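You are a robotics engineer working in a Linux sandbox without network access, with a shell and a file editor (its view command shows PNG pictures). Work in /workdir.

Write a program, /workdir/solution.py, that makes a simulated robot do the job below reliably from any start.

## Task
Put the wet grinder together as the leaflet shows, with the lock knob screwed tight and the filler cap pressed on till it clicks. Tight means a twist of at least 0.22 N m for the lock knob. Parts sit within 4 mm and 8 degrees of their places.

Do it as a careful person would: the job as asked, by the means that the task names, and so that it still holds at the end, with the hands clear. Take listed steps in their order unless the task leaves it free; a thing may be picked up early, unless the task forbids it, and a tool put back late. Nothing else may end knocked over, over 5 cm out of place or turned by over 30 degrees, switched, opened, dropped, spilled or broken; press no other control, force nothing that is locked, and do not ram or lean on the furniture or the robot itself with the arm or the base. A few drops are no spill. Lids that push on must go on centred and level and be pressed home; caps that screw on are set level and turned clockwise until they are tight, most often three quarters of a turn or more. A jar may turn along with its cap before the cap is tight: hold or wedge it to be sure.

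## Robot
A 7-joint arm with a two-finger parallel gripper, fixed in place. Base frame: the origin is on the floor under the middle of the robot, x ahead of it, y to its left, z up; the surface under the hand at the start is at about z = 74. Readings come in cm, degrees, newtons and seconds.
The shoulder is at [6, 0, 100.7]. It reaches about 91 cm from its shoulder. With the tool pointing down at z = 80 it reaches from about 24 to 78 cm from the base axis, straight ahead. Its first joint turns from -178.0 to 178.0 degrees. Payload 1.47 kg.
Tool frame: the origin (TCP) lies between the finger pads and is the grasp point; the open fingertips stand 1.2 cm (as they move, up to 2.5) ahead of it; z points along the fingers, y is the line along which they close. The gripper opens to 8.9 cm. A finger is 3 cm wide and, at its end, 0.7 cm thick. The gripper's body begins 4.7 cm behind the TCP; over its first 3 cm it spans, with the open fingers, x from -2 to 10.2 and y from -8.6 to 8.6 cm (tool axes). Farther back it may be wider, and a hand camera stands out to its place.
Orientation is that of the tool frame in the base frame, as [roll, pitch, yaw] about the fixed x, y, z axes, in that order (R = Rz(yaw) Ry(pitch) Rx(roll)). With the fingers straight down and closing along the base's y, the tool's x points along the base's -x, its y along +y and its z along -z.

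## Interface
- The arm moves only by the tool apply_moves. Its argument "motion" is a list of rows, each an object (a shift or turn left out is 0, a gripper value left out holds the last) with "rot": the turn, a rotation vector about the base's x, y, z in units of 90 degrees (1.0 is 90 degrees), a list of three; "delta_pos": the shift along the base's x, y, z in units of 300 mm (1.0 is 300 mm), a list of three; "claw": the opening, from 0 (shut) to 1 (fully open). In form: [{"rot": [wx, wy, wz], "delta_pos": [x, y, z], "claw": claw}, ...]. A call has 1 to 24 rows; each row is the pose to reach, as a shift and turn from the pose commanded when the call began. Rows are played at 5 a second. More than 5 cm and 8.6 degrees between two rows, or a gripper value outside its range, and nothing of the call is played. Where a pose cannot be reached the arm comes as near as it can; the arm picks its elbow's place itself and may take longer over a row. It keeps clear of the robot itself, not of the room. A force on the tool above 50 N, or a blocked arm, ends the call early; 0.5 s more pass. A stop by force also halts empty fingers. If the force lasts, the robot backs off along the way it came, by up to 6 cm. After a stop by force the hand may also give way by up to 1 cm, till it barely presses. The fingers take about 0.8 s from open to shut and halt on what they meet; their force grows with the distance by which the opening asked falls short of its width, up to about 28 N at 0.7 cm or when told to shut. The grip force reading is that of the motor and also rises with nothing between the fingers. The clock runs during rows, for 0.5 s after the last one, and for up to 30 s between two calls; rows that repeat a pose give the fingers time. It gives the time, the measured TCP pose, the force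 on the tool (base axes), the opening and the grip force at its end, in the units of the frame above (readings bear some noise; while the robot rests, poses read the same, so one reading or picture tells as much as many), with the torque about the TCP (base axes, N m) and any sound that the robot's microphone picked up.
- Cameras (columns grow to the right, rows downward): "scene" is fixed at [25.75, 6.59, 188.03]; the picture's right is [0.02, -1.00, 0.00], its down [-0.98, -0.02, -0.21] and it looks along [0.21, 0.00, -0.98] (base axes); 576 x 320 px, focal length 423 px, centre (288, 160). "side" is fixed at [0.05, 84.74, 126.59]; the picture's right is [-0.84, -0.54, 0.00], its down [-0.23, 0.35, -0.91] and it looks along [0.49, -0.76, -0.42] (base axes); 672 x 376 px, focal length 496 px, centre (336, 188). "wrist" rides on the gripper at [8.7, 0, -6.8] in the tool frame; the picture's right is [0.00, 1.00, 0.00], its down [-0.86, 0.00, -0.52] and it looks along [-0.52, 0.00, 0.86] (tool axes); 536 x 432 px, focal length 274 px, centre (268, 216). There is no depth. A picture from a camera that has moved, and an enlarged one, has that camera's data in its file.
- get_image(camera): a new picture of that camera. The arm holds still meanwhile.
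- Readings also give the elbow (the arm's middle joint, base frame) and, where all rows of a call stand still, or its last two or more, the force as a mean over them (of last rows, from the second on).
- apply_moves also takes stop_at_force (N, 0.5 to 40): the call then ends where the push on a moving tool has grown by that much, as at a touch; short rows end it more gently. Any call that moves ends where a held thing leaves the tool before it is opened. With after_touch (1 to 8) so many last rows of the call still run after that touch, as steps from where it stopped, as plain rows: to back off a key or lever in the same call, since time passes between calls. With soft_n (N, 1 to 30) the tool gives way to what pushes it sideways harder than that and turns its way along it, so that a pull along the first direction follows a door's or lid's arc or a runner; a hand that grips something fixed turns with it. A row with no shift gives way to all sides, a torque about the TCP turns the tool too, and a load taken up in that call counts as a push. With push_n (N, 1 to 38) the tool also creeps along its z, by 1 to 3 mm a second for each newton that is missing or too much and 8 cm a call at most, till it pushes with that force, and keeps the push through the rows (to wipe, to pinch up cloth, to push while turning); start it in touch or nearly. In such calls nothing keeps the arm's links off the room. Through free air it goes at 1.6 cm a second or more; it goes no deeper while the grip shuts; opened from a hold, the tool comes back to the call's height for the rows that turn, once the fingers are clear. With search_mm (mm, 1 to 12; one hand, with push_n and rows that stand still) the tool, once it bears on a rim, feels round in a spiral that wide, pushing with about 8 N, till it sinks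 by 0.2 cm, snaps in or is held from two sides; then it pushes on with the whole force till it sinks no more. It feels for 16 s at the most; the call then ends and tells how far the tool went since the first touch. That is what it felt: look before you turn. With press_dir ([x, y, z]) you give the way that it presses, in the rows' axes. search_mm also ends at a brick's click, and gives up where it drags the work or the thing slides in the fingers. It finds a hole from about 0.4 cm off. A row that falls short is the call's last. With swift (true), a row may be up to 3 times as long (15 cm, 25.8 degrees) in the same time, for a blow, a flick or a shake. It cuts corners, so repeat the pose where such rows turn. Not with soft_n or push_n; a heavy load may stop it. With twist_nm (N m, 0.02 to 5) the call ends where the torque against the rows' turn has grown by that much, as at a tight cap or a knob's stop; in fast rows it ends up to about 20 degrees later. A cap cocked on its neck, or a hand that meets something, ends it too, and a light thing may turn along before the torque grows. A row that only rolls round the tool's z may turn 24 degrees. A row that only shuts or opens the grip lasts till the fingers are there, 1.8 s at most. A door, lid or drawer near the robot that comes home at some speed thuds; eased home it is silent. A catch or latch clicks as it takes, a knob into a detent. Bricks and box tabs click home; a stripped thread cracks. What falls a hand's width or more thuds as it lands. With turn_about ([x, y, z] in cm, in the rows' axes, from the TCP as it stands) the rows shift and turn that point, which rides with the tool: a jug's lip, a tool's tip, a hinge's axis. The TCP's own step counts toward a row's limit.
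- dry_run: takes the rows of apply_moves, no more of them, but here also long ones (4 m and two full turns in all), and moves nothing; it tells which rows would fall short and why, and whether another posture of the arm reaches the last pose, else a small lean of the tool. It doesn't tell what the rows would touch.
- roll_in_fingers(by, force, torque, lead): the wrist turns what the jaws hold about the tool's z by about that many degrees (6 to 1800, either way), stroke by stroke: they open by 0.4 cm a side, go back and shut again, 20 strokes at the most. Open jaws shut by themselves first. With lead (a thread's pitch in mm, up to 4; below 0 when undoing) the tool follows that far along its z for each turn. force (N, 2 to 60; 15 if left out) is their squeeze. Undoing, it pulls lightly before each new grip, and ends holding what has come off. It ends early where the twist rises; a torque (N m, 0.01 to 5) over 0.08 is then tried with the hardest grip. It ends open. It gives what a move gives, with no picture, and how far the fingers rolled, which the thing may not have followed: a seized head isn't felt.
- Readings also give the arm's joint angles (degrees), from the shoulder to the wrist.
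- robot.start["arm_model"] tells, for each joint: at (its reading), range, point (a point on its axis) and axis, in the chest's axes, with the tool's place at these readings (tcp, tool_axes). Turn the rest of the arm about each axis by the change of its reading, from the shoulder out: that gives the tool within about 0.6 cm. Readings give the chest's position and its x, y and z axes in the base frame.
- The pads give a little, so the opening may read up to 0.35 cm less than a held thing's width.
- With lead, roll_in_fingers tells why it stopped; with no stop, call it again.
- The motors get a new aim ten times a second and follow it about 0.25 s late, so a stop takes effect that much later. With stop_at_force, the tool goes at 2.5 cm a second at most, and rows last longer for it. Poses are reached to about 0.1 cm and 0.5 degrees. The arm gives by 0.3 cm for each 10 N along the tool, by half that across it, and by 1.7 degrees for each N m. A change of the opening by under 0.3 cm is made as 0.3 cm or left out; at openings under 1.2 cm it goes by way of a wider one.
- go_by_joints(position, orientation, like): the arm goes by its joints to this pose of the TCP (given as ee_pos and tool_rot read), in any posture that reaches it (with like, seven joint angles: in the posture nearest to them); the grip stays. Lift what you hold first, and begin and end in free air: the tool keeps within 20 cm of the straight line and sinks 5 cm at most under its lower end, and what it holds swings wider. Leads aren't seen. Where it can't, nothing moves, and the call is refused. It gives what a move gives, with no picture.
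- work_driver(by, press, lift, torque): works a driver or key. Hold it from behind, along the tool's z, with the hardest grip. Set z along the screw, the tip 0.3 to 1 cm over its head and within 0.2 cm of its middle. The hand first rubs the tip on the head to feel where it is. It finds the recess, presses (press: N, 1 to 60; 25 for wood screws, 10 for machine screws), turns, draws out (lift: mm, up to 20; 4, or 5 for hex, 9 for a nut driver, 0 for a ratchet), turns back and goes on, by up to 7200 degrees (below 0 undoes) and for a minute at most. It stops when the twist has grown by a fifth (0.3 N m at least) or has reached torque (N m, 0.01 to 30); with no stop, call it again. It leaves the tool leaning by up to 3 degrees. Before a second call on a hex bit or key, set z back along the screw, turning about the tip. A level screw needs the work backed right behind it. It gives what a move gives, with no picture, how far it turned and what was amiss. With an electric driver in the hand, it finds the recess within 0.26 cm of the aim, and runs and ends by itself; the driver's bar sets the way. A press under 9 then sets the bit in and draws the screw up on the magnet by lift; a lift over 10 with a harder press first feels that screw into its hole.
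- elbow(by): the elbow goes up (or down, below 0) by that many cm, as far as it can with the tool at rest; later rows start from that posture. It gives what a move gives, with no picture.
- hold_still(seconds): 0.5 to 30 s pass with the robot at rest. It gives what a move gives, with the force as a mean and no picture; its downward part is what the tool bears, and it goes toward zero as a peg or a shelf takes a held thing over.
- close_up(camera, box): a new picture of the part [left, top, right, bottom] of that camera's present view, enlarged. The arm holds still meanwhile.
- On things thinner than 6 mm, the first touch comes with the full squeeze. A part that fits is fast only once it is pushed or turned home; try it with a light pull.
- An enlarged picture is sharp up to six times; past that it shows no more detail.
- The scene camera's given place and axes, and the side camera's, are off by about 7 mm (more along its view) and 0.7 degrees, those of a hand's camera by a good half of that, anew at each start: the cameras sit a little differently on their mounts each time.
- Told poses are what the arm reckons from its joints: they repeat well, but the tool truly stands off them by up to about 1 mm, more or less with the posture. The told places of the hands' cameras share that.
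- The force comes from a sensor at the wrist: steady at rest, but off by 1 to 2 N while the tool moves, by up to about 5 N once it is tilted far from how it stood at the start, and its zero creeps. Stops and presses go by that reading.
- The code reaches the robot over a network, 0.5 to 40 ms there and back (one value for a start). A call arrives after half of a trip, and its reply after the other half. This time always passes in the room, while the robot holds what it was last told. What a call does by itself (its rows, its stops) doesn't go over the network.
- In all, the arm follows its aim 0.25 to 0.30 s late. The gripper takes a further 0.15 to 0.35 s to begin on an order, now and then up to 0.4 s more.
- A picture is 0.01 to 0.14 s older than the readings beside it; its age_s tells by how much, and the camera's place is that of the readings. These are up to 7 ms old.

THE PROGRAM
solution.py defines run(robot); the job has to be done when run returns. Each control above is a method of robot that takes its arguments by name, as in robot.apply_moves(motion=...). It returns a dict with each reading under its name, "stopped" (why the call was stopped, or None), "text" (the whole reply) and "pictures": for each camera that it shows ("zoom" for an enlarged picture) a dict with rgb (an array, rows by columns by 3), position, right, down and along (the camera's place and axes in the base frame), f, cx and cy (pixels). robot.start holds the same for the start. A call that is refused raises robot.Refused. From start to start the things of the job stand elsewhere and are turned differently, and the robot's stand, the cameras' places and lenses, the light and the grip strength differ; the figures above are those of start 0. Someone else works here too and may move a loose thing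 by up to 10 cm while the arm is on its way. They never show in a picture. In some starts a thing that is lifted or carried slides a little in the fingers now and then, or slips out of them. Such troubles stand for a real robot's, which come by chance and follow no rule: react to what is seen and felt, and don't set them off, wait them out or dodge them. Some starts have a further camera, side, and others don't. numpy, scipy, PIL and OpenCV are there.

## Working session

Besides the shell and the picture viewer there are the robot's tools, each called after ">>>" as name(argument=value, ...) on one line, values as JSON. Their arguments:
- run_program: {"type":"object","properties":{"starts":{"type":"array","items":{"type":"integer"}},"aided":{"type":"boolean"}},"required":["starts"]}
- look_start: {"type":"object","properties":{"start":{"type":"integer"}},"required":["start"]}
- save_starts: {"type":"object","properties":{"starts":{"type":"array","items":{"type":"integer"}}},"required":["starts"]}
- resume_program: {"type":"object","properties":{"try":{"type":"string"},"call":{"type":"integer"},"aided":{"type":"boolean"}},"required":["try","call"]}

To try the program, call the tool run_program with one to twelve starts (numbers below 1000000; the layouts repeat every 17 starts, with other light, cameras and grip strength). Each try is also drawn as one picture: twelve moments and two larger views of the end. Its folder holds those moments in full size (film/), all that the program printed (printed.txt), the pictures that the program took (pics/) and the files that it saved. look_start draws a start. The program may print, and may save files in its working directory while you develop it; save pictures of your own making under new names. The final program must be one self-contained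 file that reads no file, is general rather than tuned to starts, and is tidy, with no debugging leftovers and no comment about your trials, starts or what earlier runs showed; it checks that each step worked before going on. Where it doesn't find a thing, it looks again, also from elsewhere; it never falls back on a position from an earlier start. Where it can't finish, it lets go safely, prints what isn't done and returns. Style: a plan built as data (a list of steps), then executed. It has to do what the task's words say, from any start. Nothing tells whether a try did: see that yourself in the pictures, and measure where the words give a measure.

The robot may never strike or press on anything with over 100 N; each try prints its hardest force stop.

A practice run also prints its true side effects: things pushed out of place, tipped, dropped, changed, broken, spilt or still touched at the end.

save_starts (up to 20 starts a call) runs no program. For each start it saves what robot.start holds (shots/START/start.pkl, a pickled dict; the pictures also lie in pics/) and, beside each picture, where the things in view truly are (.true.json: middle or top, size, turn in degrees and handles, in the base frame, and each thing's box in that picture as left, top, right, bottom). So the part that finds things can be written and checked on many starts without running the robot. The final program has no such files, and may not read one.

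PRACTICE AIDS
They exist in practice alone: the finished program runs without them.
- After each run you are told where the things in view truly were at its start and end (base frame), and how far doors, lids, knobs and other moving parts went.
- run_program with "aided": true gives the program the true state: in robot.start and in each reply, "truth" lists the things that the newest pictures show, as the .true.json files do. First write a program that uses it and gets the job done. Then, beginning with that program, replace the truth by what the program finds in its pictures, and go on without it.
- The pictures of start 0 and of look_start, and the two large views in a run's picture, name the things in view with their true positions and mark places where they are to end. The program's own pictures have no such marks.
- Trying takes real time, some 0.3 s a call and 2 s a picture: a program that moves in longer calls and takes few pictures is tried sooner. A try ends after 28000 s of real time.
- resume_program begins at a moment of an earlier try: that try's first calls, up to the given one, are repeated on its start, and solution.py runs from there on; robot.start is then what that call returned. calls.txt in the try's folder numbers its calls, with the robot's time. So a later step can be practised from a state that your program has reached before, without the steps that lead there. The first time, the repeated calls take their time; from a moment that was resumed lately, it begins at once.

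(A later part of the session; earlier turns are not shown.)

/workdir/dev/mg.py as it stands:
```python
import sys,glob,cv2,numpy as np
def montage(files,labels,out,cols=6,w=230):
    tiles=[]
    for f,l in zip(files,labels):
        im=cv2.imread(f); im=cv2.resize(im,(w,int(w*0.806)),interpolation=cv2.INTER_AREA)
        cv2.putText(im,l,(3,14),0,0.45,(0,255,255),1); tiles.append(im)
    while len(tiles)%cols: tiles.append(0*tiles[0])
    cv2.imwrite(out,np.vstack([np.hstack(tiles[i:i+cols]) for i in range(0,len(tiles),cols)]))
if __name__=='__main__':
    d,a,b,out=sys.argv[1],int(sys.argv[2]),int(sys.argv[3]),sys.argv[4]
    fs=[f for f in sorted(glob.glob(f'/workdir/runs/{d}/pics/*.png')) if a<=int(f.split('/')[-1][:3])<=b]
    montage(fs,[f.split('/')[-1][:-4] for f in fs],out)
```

>>> run_program(starts=[224,225,226,227,228,229,230,231,232,233,234,235])

```text
start 224: the program ran to its end; ended at 909 s after 523 calls; force stops 0; side effects: none; picture: runs/108_start224/film.png
truly, at the start (base frame, cm): wet grinder middle [25.7, 48.7, 85.6], turned -46.0 degrees; drive ring middle [47.4, 42.4, 75.0], turned -45.0 degrees; grinder drum middle [2.5, 61.4, 79.4], turned -41.0 degrees; nylon washer middle [55.5, 34.3, 75.4], turned -45.0 degrees; roller holder middle [42.1, 35.0, 77.3], turned -45.0 degrees; roller stone middle [30.7, 25.2, 78.2], turned -45.0 degrees; batter wiper middle [35.9, 29.9, 77.7], turned -135.0 degrees; roller stone middle [37.2, 18.6, 78.2], turned -45.0 degrees; batter wiper middle [41.5, 24.2, 77.7], turned -135.0 degrees; pressure plate middle [48.9, 28.8, 75.2], turned -45.0 degrees; steel spring middle [51.5, 37.6, 75.3], turned -45.0 degrees; drum lid middle [18.7, 80.3, 77.9], turned -42.0 degrees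; lock knob middle [53.0, 47.4, 75.5], turned -45.0 degrees; filler cap middle [59.5, 40.4, 75.1], turned -45.0 degrees; teal tray middle [44.9, 32.2, 76.7], turned -45.0 degrees
truly, at the end (base frame, cm): wet grinder middle [25.7, 48.7, 85.6], turned -46.0 degrees; grinder drum middle [22.2, 45.3, 88.1], turned -78.0 degrees; roller holder middle [22.1, 45.3, 89.4], turned -48.0 degrees; roller stone middle [25.7, 41.7, 88.3], turned -44.0 degrees; batter wiper middle [26.6, 49.3, 88.1], turned -48.0 degrees; roller stone middle [18.6, 49.0, 88.3], turned 136.0 degrees; batter wiper middle [17.7, 41.3, 88.1], turned 132.0 degrees; pressure plate middle [22.1, 45.3, 93.2], turned -16.0 degrees; steel spring middle [22.2, 45.3, 94.9], turned -23.0 degrees; drum lid middle [22.1, 45.3, 96.6], turned -53.0 degrees; lock knob middle [22.1, 45.3, 97.0], turned 134.0 degrees; filler cap middle [22.1, 45.3, 100.1], turned 130.0 degrees

start 225: the program ran to its end; ended at 1100 s after 636 calls; force stops 0; side effects: none; picture: runs/108_start225/film.png
truly, at the start (base frame, cm): wet grinder middle [39.0, 39.6, 85.6], turned -48.0 degrees; drive ring middle [62.1, 34.4, 75.0], turned -44.0 degrees; grinder drum middle [16.6, 53.5, 79.4], turned -46.0 degrees; nylon washer middle [70.4, 26.4, 75.4], turned -44.0 degrees; roller holder middle [56.9, 26.9, 77.3], turned -44.0 degrees; roller stone middle [45.7, 16.9, 78.2], turned -44.0 degrees; batter wiper middle [50.8, 21.6, 77.7], turned -134.0 degrees; roller stone middle [52.4, 10.4, 78.2], turned -44.0 degrees; batter wiper middle [56.6, 16.1, 77.7], turned -134.0 degrees; pressure plate middle [63.9, 20.8, 75.2], turned -44.0 degrees; steel spring middle [66.3, 29.6, 75.3], turned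 -44.0 degrees; drum lid middle [35.9, 72.4, 77.9], turned -49.0 degrees; lock knob middle [67.7, 39.4, 75.5], turned -44.0 degrees; filler cap middle [74.3, 32.6, 75.1], turned -44.0 degrees; teal tray middle [59.8, 24.1, 76.7], turned -44.0 degrees
truly, at the end (base frame, cm): wet grinder middle [39.0, 39.6, 85.6], turned -48.0 degrees; drive ring middle [35.3, 36.4, 82.1], turned -19.0 degrees; grinder drum middle [35.3, 36.4, 88.1], turned -55.0 degrees; nylon washer middle [35.3, 36.3, 91.3], turned 9.0 degrees; roller holder middle [35.3, 36.4, 89.4], turned -49.0 degrees; roller stone middle [38.7, 32.6, 88.3], turned -46.0 degrees; batter wiper middle [39.8, 40.3, 88.1], turned -49.0 degrees; roller stone middle [31.8, 40.1, 88.3], turned 135.0 degrees; batter wiper middle [30.7, 32.5, 88.1], turned 131.0 degrees; pressure plate middle [35.2, 36.4, 93.2], turned -19.0 degrees; steel spring middle [35.3, 36.3, 94.9], turned -19.0 degrees; drum lid middle [35.3, 36.3, 96.6], turned -61.0 degrees; lock knob middle [35.3, 36.3, 97.0], turned -168.0 degrees; filler cap middle [35.4, 36.4, 100.2], turned -14.0 degrees
place nylon washer: it does not go on

start 226: the program ran to its end; ended at 902 s after 527 calls; force stops 0; side effects: none; picture: runs/108_start226/film.png
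truly, at the start (base frame, cm): wet grinder middle [36.3, 34.4, 85.6], turned -45.0 degrees; drive ring middle [62.5, 28.1, 75.0], turned -45.0 degrees; grinder drum middle [15.6, 47.4, 79.4], turned -45.0 degrees; nylon washer middle [70.6, 20.0, 75.4], turned -45.0 degrees; roller holder middle [57.1, 20.7, 77.3], turned -45.0 degrees; roller stone middle [45.7, 11.0, 78.2], turned -45.0 degrees; batter wiper middle [50.9, 15.7, 77.7], turned -135.0 degrees; roller stone middle [52.2, 4.4, 78.2], turned -45.0 degrees; batter wiper middle [56.5, 10.0, 77.7], turned -135.0 degrees; pressure plate middle [64.0, 14.6, 75.2], turned -45.0 degrees; steel spring middle [66.5, 23.3, 75.3], turned -45.0 degrees; drum lid middle [31.1, 67.8, 77.9], turned -56.0 degrees; lock knob middle [68.2, 33.1, 75.5], turned -45.0 degrees; filler cap middle [74.6, 26.1, 75.1], turned -45.0 degrees; teal tray middle [59.9, 17.9, 76.7], turned -45.0 degrees
truly, at the end (base frame, cm): wet grinder middle [36.3, 34.4, 85.6], turned -45.0 degrees; drive ring middle [32.9, 30.9, 82.1], turned -49.0 degrees; grinder drum middle [32.9, 30.9, 88.1], turned -71.0 degrees; nylon washer middle [32.9, 30.9, 91.3], turned 26.0 degrees; roller holder middle [32.9, 30.9, 89.4], turned -46.0 degrees; roller stone middle [36.5, 27.4, 88.3], turned -43.0 degrees; batter wiper middle [37.2, 35.1, 88.1], turned -46.0 degrees; roller stone middle [29.2, 34.4, 88.3], turned 138.0 degrees; batter wiper middle [28.6, 26.7, 88.1], turned 134.0 degrees; pressure plate middle [32.8, 30.9, 93.2], turned -11.0 degrees; steel spring middle [32.8, 30.8, 94.9], turned -31.0 degrees; drum lid middle [32.9, 30.9, 96.6], turned -76.0 degrees; filler cap middle [32.9, 30.9, 100.1], turned -17.0 degrees
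place spring: it is not where it was

start 227: the program ran to its end; ended at 867 s after 498 calls; force stops 0; side effects: none; picture: runs/108_start227/film.png
truly, at the start (base frame, cm): wet grinder middle [37.0, 33.5, 85.6], turned -40.0 degrees; drive ring middle [62.4, 27.0, 75.0], turned -45.0 degrees; grinder drum middle [13.5, 49.5, 79.4], turned -49.0 degrees; nylon washer middle [70.6, 19.0, 75.4], turned -45.0 degrees; roller holder middle [57.2, 19.6, 77.3], turned -45.0 degrees; roller stone middle [45.9, 9.7, 78.2], turned -45.0 degrees; batter wiper middle [51.0, 14.4, 77.7], turned -135.0 degrees; roller stone middle [52.5, 3.1, 78.2], turned -45.0 degrees; batter wiper middle [56.7, 8.8, 77.7], turned -135.0 degrees; pressure plate middle [64.1, 13.5, 75.2], turned -45.0 degrees; steel spring middle [66.6, 22.3, 75.3], turned -45.0 degrees; drum lid middle [32.6, 69.3, 77.9], turned -43.0 degrees; lock knob middle [68.0, 32.0, 75.5], turned -45.0 degrees; filler cap middle [74.6, 25.1, 75.1], turned -45.0 degrees; teal tray middle [60.0, 16.8, 76.7], turned -45.0 degrees
truly, at the end (base frame, cm): wet grinder middle [37.0, 33.5, 85.6], turned -40.0 degrees; grinder drum middle [33.9, 29.7, 88.1], turned -100.0 degrees; roller holder middle [33.9, 29.7, 89.4], turned -41.0 degrees; roller stone middle [29.9, 32.9, 88.3], turned 143.0 degrees; batter wiper middle [37.8, 34.3, 88.1], turned -41.0 degrees; roller stone middle [37.9, 26.5, 88.3], turned -38.0 degrees; batter wiper middle [29.9, 25.2, 88.1], turned 139.0 degrees; pressure plate middle [33.8, 29.7, 93.2], turned -17.0 degrees; drum lid middle [33.8, 29.7, 96.6], turned -70.0 degrees; filler cap middle [33.8, 29.7, 100.1], turned -10.0 degrees

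start 228: the program ran to its end; ended at 872 s after 509 calls; force stops 0; side effects: none; picture: runs/108_start228/film.png
truly, at the start (base frame, cm): wet grinder middle [52.1, 11.5, 85.6], turned -87.0 degrees; drive ring middle [64.0, -9.8, 75.0], turned -91.0 degrees; grinder drum middle [45.3, 40.8, 79.4], turned -89.0 degrees; nylon washer middle [63.8, -21.3, 75.4], turned -91.0 degrees; roller holder middle [54.9, -11.1, 77.3], turned -91.0 degrees; roller stone middle [40.0, -9.7, 78.2], turned -91.0 degrees; batter wiper middle [47.0, -10.2, 77.7], turned 179.0 degrees; roller stone middle [39.8, -19.0, 78.2], turned -91.0 degrees; batter wiper middle [46.8, -18.2, 77.7], turned 179.0 degrees; pressure plate middle [55.3, -20.3, 75.2], turned -91.0 degrees; steel spring middle [63.4, -16.1, 75.3], turned -91.0 degrees; drum lid middle [70.3, 41.2, 77.9], turned -76.0 degrees; lock knob middle [71.5, -10.4, 75.5], turned -91.0 degrees; filler cap middle [71.0, -19.9, 75.1], turned -91.0 degrees; teal tray middle [54.9, -15.1, 76.7], turned -91.0 degrees
truly, at the end (base frame, cm): wet grinder middle [52.1, 11.5, 85.6], turned -87.0 degrees; drive ring middle [47.1, 11.3, 82.1], turned -89.0 degrees; grinder drum middle [47.1, 11.2, 88.1], turned -130.0 degrees; roller holder middle [47.1, 11.2, 89.4], turned -89.0 degrees; roller stone middle [47.4, 6.1, 88.3], turned -86.0 degrees; batter wiper middle [53.1, 11.3, 88.1], turned -89.0 degrees; roller stone middle [46.9, 16.3, 88.3], turned 94.0 degrees; batter wiper middle [41.1, 11.2, 88.1], turned 91.0 degrees; pressure plate middle [47.1, 11.2, 93.2], turned -57.0 degrees; steel spring middle [47.1, 11.3, 94.9], turned -59.0 degrees; drum lid middle [47.2, 11.3, 96.6], turned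 -91.0 degrees; lock knob middle [47.1, 11.2, 97.0], turned -133.0 degrees; filler cap middle [47.2, 11.3, 100.1], turned 70.0 degrees

start 229: the program ran to its end; ended at 894 s after 516 calls; force stops 0; side effects: none; picture: runs/108_start229/film.png
truly, at the start (base frame, cm): wet grinder middle [32.6, 41.1, 85.6], turned -41.0 degrees; drive ring middle [56.0, 35.6, 75.0], turned -48.0 degrees; grinder drum middle [9.0, 54.2, 79.4], turned -38.0 degrees; nylon washer middle [63.6, 27.0, 75.4], turned -48.0 degrees; roller holder middle [50.3, 28.5, 77.3], turned -48.0 degrees; roller stone middle [38.3, 19.3, 78.2], turned -48.0 degrees; batter wiper middle [43.8, 23.7, 77.7], turned -138.0 degrees; roller stone middle [44.5, 12.4, 78.2], turned -48.0 degrees; batter wiper middle [49.1, 17.7, 77.7], turned -138.0 degrees; pressure plate middle [56.8, 21.9, 75.2], turned -48.0 degrees; steel spring middle [59.8, 30.5, 75.3], turned -48.0 degrees; drum lid middle [25.0, 75.0, 77.9], turned -51.0 degrees; lock knob middle [61.9, 40.2, 75.5], turned -48.0 degrees; filler cap middle [68.0, 32.9, 75.1], turned -48.0 degrees; teal tray middle [52.9, 25.5, 76.7], turned -48.0 degrees
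truly, at the end (base frame, cm): wet grinder middle [32.6, 41.1, 85.6], turned -41.0 degrees; drive ring middle [29.4, 37.4, 82.1], turned 78.0 degrees; grinder drum middle [29.4, 37.4, 88.1], turned -48.0 degrees; nylon washer middle [29.4, 37.5, 91.3], turned -25.0 degrees; roller holder middle [29.4, 37.4, 89.4], turned -42.0 degrees; roller stone middle [25.4, 40.8, 88.3], turned 141.0 degrees; batter wiper middle [33.4, 41.8, 88.1], turned -42.0 degrees; roller stone middle [33.3, 34.1, 88.3], turned -39.0 degrees; batter wiper middle [25.4, 32.9, 88.1], turned 138.0 degrees; pressure plate middle [29.4, 37.3, 93.2], turned -10.0 degrees; steel spring middle [29.4, 37.4, 94.9], turned -20.0 degrees; drum lid middle [29.4, 37.5, 96.6], turned -73.0 degrees; lock knob middle [29.4, 37.4, 97.0], turned -103.0 degrees; filler cap middle [29.4, 37.5, 100.1], turned 157.0 degrees
place lid: it slipped out of the fingers

start 230: the program ran to its end; ended at 896 s after 508 calls; force stops 0; side effects: none; picture: runs/108_start230/film.png
truly, at the start (base frame, cm): wet grinder middle [53.2, 6.3, 85.6], turned -89.0 degrees; drive ring middle [63.5, -14.0, 75.0], turned -91.0 degrees; grinder drum middle [44.5, 32.0, 79.4], turned -91.0 degrees; nylon washer middle [63.4, -25.5, 75.4], turned -91.0 degrees; roller holder middle [54.5, -15.3, 77.3], turned -91.0 degrees; roller stone middle [39.5, -14.0, 78.2], turned -91.0 degrees; batter wiper middle [46.5, -14.5, 77.7], turned 179.0 degrees; roller stone middle [39.4, -23.3, 78.2], turned -91.0 degrees; batter wiper middle [46.4, -22.5, 77.7], turned 179.0 degrees; pressure plate middle [54.9, -24.5, 75.2], turned -91.0 degrees; steel spring middle [62.9, -20.2, 75.3], turned -91.0 degrees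; drum lid middle [69.0, 31.6, 77.9], turned -82.0 degrees; lock knob middle [71.0, -14.6, 75.5], turned -91.0 degrees; filler cap middle [70.6, -24.0, 75.1], turned -91.0 degrees; teal tray middle [54.4, -19.3, 76.7], turned -91.0 degrees
truly, at the end (base frame, cm): wet grinder middle [53.2, 6.3, 85.6], turned -89.0 degrees; drive ring middle [48.3, 6.2, 82.1], turned 30.0 degrees; grinder drum middle [48.3, 6.1, 88.1], turned -137.0 degrees; nylon washer middle [48.3, 6.1, 91.3], turned -68.0 degrees; roller holder middle [48.3, 6.1, 89.4], turned -90.0 degrees; roller stone middle [48.5, 1.1, 88.3], turned -87.0 degrees; batter wiper middle [54.3, 6.1, 88.1], turned -90.0 degrees; roller stone middle [48.1, 11.2, 88.3], turned 94.0 degrees; batter wiper middle [42.3, 6.2, 88.1], turned 90.0 degrees; pressure plate middle [48.3, 6.2, 93.2], turned -64.0 degrees; steel spring middle [48.3, 6.2, 94.9], turned -64.0 degrees; drum lid middle [48.4, 6.2, 96.6], turned -98.0 degrees; lock knob middle [48.3, 6.2, 97.0], turned -142.0 degrees; filler cap middle [48.4, 6.2, 100.1], turned 67.0 degrees

start 231: the program ran to its end; ended at 882 s after 499 calls; force stops 0; side effects: none; picture: runs/108_start231/film.png
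truly, at the start (base frame, cm): wet grinder middle [39.2, -29.9, 85.6], turned -135.0 degrees; drive ring middle [31.8, -50.9, 75.0], turned -135.0 degrees; grinder drum middle [51.5, -5.4, 79.4], turned -132.0 degrees; nylon washer middle [23.7, -59.0, 75.4], turned -135.0 degrees; roller holder middle [24.4, -45.6, 77.3], turned -135.0 degrees; roller stone middle [14.6, -34.2, 78.2], turned -135.0 degrees; batter wiper middle [19.3, -39.4, 77.7], turned 135.0 degrees; roller stone middle [8.0, -40.8, 78.2], turned -135.0 degrees; batter wiper middle [13.6, -45.1, 77.7], turned 135.0 degrees; pressure plate middle [18.2, -52.5, 75.2], turned -135.0 degrees; steel spring middle [27.0, -55.0, 75.3], turned -135.0 degrees; drum lid middle [70.4, -22.4, 77.9], turned -144.0 degrees; lock knob middle [36.8, -56.6, 75.5], turned -135.0 degrees; filler cap middle [29.8, -63.1, 75.1], turned -135.0 degrees
truly, at the end (base frame, cm): wet grinder middle [39.2, -29.9, 85.6], turned -135.0 degrees; drive ring middle [35.8, -26.4, 82.1], turned -25.0 degrees; grinder drum middle [35.8, -26.4, 88.1], turned -167.0 degrees; nylon washer middle [35.7, -26.4, 91.3], turned -60.0 degrees; roller holder middle [35.7, -26.4, 89.4], turned -136.0 degrees; roller stone middle [32.2, -30.1, 88.3], turned -133.0 degrees; batter wiper middle [39.9, -30.8, 88.1], turned -136.0 degrees; roller stone middle [39.2, -22.8, 88.3], turned 47.0 degrees; batter wiper middle [31.5, -22.2, 88.1], turned 44.0 degrees; pressure plate middle [35.8, -26.4, 93.2], turned -100.0 degrees; steel spring middle [35.7, -26.4, 94.9], turned -108.0 degrees; drum lid middle [35.9, -26.5, 96.6], turned -166.0 degrees; lock knob middle [35.7, -26.4, 97.0], turned 160.0 degrees; filler cap middle [35.9, -26.5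, 100.1], turned 0.0 degrees

start 232: the program ran to its end; ended at 861 s after 500 calls; force stops 0; side effects: none; picture: runs/108_start232/film.png
truly, at the start (base frame, cm): wet grinder middle [48.4, -29.8, 85.6], turned -134.0 degrees; drive ring middle [37.8, -51.6, 75.0], turned -136.0 degrees; grinder drum middle [58.0, -5.0, 79.4], turned -135.0 degrees; nylon washer middle [29.5, -59.6, 75.4], turned -136.0 degrees; roller holder middle [30.5, -46.2, 77.3], turned -136.0 degrees; roller stone middle [20.9, -34.6, 78.2], turned -136.0 degrees; batter wiper middle [25.5, -39.9, 77.7], turned 134.0 degrees; roller stone middle [14.2, -41.1, 78.2], turned -136.0 degrees; batter wiper middle [19.7, -45.5, 77.7], turned 134.0 degrees; pressure plate middle [24.2, -52.9, 75.2], turned -136.0 degrees; steel spring middle [32.9, -55.7, 75.3], turned -136.0 degrees; drum lid middle [78.9, -21.3, 77.9], turned -125.0 degrees; lock knob middle [42.6, -57.4, 75.5], turned -136.0 degrees; filler cap middle [35.6, -63.8, 75.1], turned -136.0 degrees
truly, at the end (base frame, cm): wet grinder middle [48.4, -29.8, 85.6], turned -134.0 degrees; drive ring middle [45.0, -26.3, 82.1], turned -13.0 degrees; grinder drum middle [44.9, -26.4, 88.1], turned -163.0 degrees; nylon washer middle [45.0, -26.2, 91.3], turned -122.0 degrees; roller holder middle [44.9, -26.3, 89.4], turned -135.0 degrees; roller stone middle [41.4, -30.1, 88.3], turned -132.0 degrees; batter wiper middle [49.1, -30.6, 88.1], turned -135.0 degrees; roller stone middle [48.4, -22.6, 88.3], turned 48.0 degrees; batter wiper middle [40.7, -22.1, 88.1], turned 45.0 degrees; pressure plate middle [44.9, -26.3, 93.2], turned -103.0 degrees; steel spring middle [44.9, -26.3, 94.9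], turned -103.0 degrees; drum lid middle [44.9, -26.3, 96.6], turned -139.0 degrees; lock knob middle [44.9, -26.3, 97.0], turned 169.0 degrees; filler cap middle [44.9, -26.3, 100.1], turned 30.0 degrees

start 233: the program ran to its end; ended at 869 s after 496 calls; force stops 0; side effects: none; picture: runs/108_start233/film.png
truly, at the start (base frame, cm): wet grinder middle [51.2, 10.8, 85.6], turned -86.0 degrees; drive ring middle [59.9, -9.1, 75.0], turned -88.0 degrees; grinder drum middle [40.2, 39.6, 79.4], turned -87.0 degrees; nylon washer middle [60.2, -20.6, 75.4], turned -88.0 degrees; roller holder middle [50.9, -10.9, 77.3], turned -88.0 degrees; roller stone middle [35.9, -10.2, 78.2], turned -88.0 degrees; batter wiper middle [42.9, -10.3, 77.7], turned -178.0 degrees; roller stone middle [36.1, -19.5, 78.2], turned -88.0 degrees; batter wiper middle [43.1, -18.3, 77.7], turned -178.0 degrees; pressure plate middle [51.7, -20.1, 75.2], turned -88.0 degrees; steel spring middle [59.5, -15.4, 75.3], turned -88.0 degrees; drum lid middle [64.4, 40.3, 77.9], turned -87.0 degrees; lock knob middle [67.4, -9.4, 75.5], turned -88.0 degrees; filler cap middle [67.3, -18.9, 75.1], turned -88.0 degrees; teal tray middle [51.0, -14.9, 76.7], turned -88.0 degrees
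truly, at the end (base frame, cm): wet grinder middle [51.2, 10.8, 85.6], turned -86.0 degrees; grinder drum middle [46.4, 10.5, 88.1], turned -130.0 degrees; roller holder middle [46.3, 10.5, 89.4], turned -88.0 degrees; roller stone middle [46.7, 5.3, 88.3], turned -85.0 degrees; batter wiper middle [52.3, 10.7, 88.1], turned -88.0 degrees; roller stone middle [46.0, 15.5, 88.3], turned 95.0 degrees; batter wiper middle [40.4, 10.2, 88.1], turned 92.0 degrees; pressure plate middle [46.3, 10.5, 93.2], turned -56.0 degrees; steel spring middle [46.4, 10.5, 94.9], turned -58.0 degrees; drum lid middle [46.3, 10.5, 96.6], turned -106.0 degrees; lock knob middle [46.3, 10.5, 97.0], turned -154.0 degrees; filler cap middle [46.3, 10.5, 100.1], turned 77.0 degrees

start 234: the program ran to its end; ended at 931 s after 548 calls; force stops 0; side effects: none; picture: runs/108_start234/film.png
truly, at the start (base frame, cm): wet grinder middle [60.4, 2.2, 85.6], turned -87.0 degrees; drive ring middle [68.5, -19.1, 75.0], turned -92.0 degrees; grinder drum middle [49.9, 28.8, 79.4], turned -83.0 degrees; nylon washer middle [68.0, -30.6, 75.4], turned -92.0 degrees; roller holder middle [59.5, -20.3, 77.3], turned -92.0 degrees; roller stone middle [44.5, -18.5, 78.2], turned -92.0 degrees; batter wiper middle [51.5, -19.2, 77.7], turned 178.0 degrees; roller stone middle [44.1, -27.8, 78.2], turned -92.0 degrees; batter wiper middle [51.2, -27.2, 77.7], turned 178.0 degrees; pressure plate middle [59.6, -29.5, 75.2], turned -92.0 degrees; steel spring middle [67.8, -25.4, 75.3], turned -92.0 degrees; drum lid middle [74.6, 28.1, 77.9], turned -92.0 degrees; lock knob middle [76.0, -19.9, 75.5], turned -92.0 degrees; filler cap middle [75.3, -29.4, 75.1], turned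 -92.0 degrees
truly, at the end (base frame, cm): wet grinder middle [60.4, 2.2, 85.6], turned -87.0 degrees; drive ring middle [55.5, 2.0, 82.1], turned 161.0 degrees; grinder drum middle [55.5, 1.9, 88.1], turned -107.0 degrees; nylon washer middle [55.5, 2.0, 91.3], turned -139.0 degrees; roller holder middle [55.5, 2.0, 89.4], turned -88.0 degrees; roller stone middle [55.1, 7.1, 88.3], turned 95.0 degrees; batter wiper middle [61.4, 2.2, 88.1], turned -88.0 degrees; roller stone middle [55.8, -3.1, 88.3], turned -85.0 degrees; batter wiper middle [49.5, 1.7, 88.1], turned 92.0 degrees; pressure plate middle [55.5, 2.0, 93.2], turned -70.0 degrees; steel spring middle [55.3, 2.1, 94.9], turned -70.0 degrees; drum lid middle [55.5, 1.9, 96.6], turned -113.0 degrees; lock knob middle [55.4, 2.0, 97.0], turned 167.0 degrees; filler cap middle [55.5, 1.9, 100.1], turned -84.0 degrees
place drum: it is not where it was

start 235: the program ran to its end; ended at 869 s after 502 calls; force stops 0; side effects: none; picture: runs/108_start235/film.png
truly, at the start (base frame, cm): wet grinder middle [29.4, 45.5, 85.6], turned -43.0 degrees; drive ring middle [51.2, 37.9, 75.0], turned -44.0 degrees; grinder drum middle [6.1, 57.0, 79.4], turned -41.0 degrees; nylon washer middle [59.5, 30.0, 75.4], turned -44.0 degrees; roller holder middle [46.1, 30.4, 77.3], turned -44.0 degrees; roller stone middle [34.9, 20.3, 78.2], turned -44.0 degrees; batter wiper middle [40.0, 25.2, 77.7], turned -134.0 degrees; roller stone middle [41.6, 13.9, 78.2], turned -44.0 degrees; batter wiper middle [45.7, 19.6, 77.7], turned -134.0 degrees; pressure plate middle [53.0, 24.4, 75.2], turned -44.0 degrees; steel spring middle [55.4, 33.2, 75.3], turned -44.0 degrees; drum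 lid middle [21.4, 78.1, 77.9], turned -45.0 degrees; lock knob middle [56.7, 43.0, 75.5], turned -44.0 degrees; filler cap middle [63.4, 36.2, 75.1], turned -44.0 degrees; teal tray middle [48.9, 27.6, 76.7], turned -44.0 degrees
truly, at the end (base frame, cm): wet grinder middle [29.4, 45.5, 85.6], turned -43.0 degrees; drive ring middle [25.9, 41.9, 82.1], turned 67.0 degrees; grinder drum middle [26.0, 41.9, 88.1], turned -81.0 degrees; nylon washer middle [25.9, 41.9, 91.3], turned 24.0 degrees; roller holder middle [26.0, 41.9, 89.4], turned -46.0 degrees; roller stone middle [29.7, 38.4, 88.3], turned -42.0 degrees; batter wiper middle [30.3, 46.1, 88.1], turned -46.0 degrees; roller stone middle [22.2, 45.4, 88.3], turned 139.0 degrees; batter wiper middle [21.6, 37.7, 88.1], turned 134.0 degrees; pressure plate middle [26.0, 41.9, 93.2], turned -8.0 degrees; steel spring middle [26.0, 41.9, 94.9], turned -19.0 degrees; drum lid middle [26.0, 41.9, 96.6], turned -58.0 degrees; lock knob middle [26.0, 41.8, 97.0], turned -121.0 degrees; filler cap middle [26.0, 41.9, 100.1], turned 128.0 degrees
```

```bash
cd /workdir/dev; ls ../runs/108_start227/pics/*.png | xargs -n1 basename | tail -24 | tr '\n' ' '; echo; python - <<'E'
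import glob
from mg import montage
a=sorted(glob.glob('/workdir/runs/108_start225/pics/*.png')); a=[f for f in a if 125<=int(f.split('/')[-1][:3])<=300][:36]
b=sorted(glob.glob('/workdir/runs/108_start227/pics/*.png'))[-24:-12]
montage(a+b,[f.split('/')[-3][-3:]+' '+f.split('/')[-1][:3] for f in a+b],'m1.png',8,172)
E
```

```text
395_wrist.png 396_zoom.png 401_zoom.png 407_zoom.png 412_zoom.png 414_zoom.png 422_zoom.png 424_zoom.png 478_zoom.png 480_zoom.png 483_wrist.png 484_zoom.png 487_zoom.png 493_zoom.png 496_zoom.png 503_zoom.png 511_zoom.png 514_wrist.png 515_zoom.png 519_zoom.png 525_zoom.png 530_zoom.png 532_zoom.png 541_zoom.png 
```

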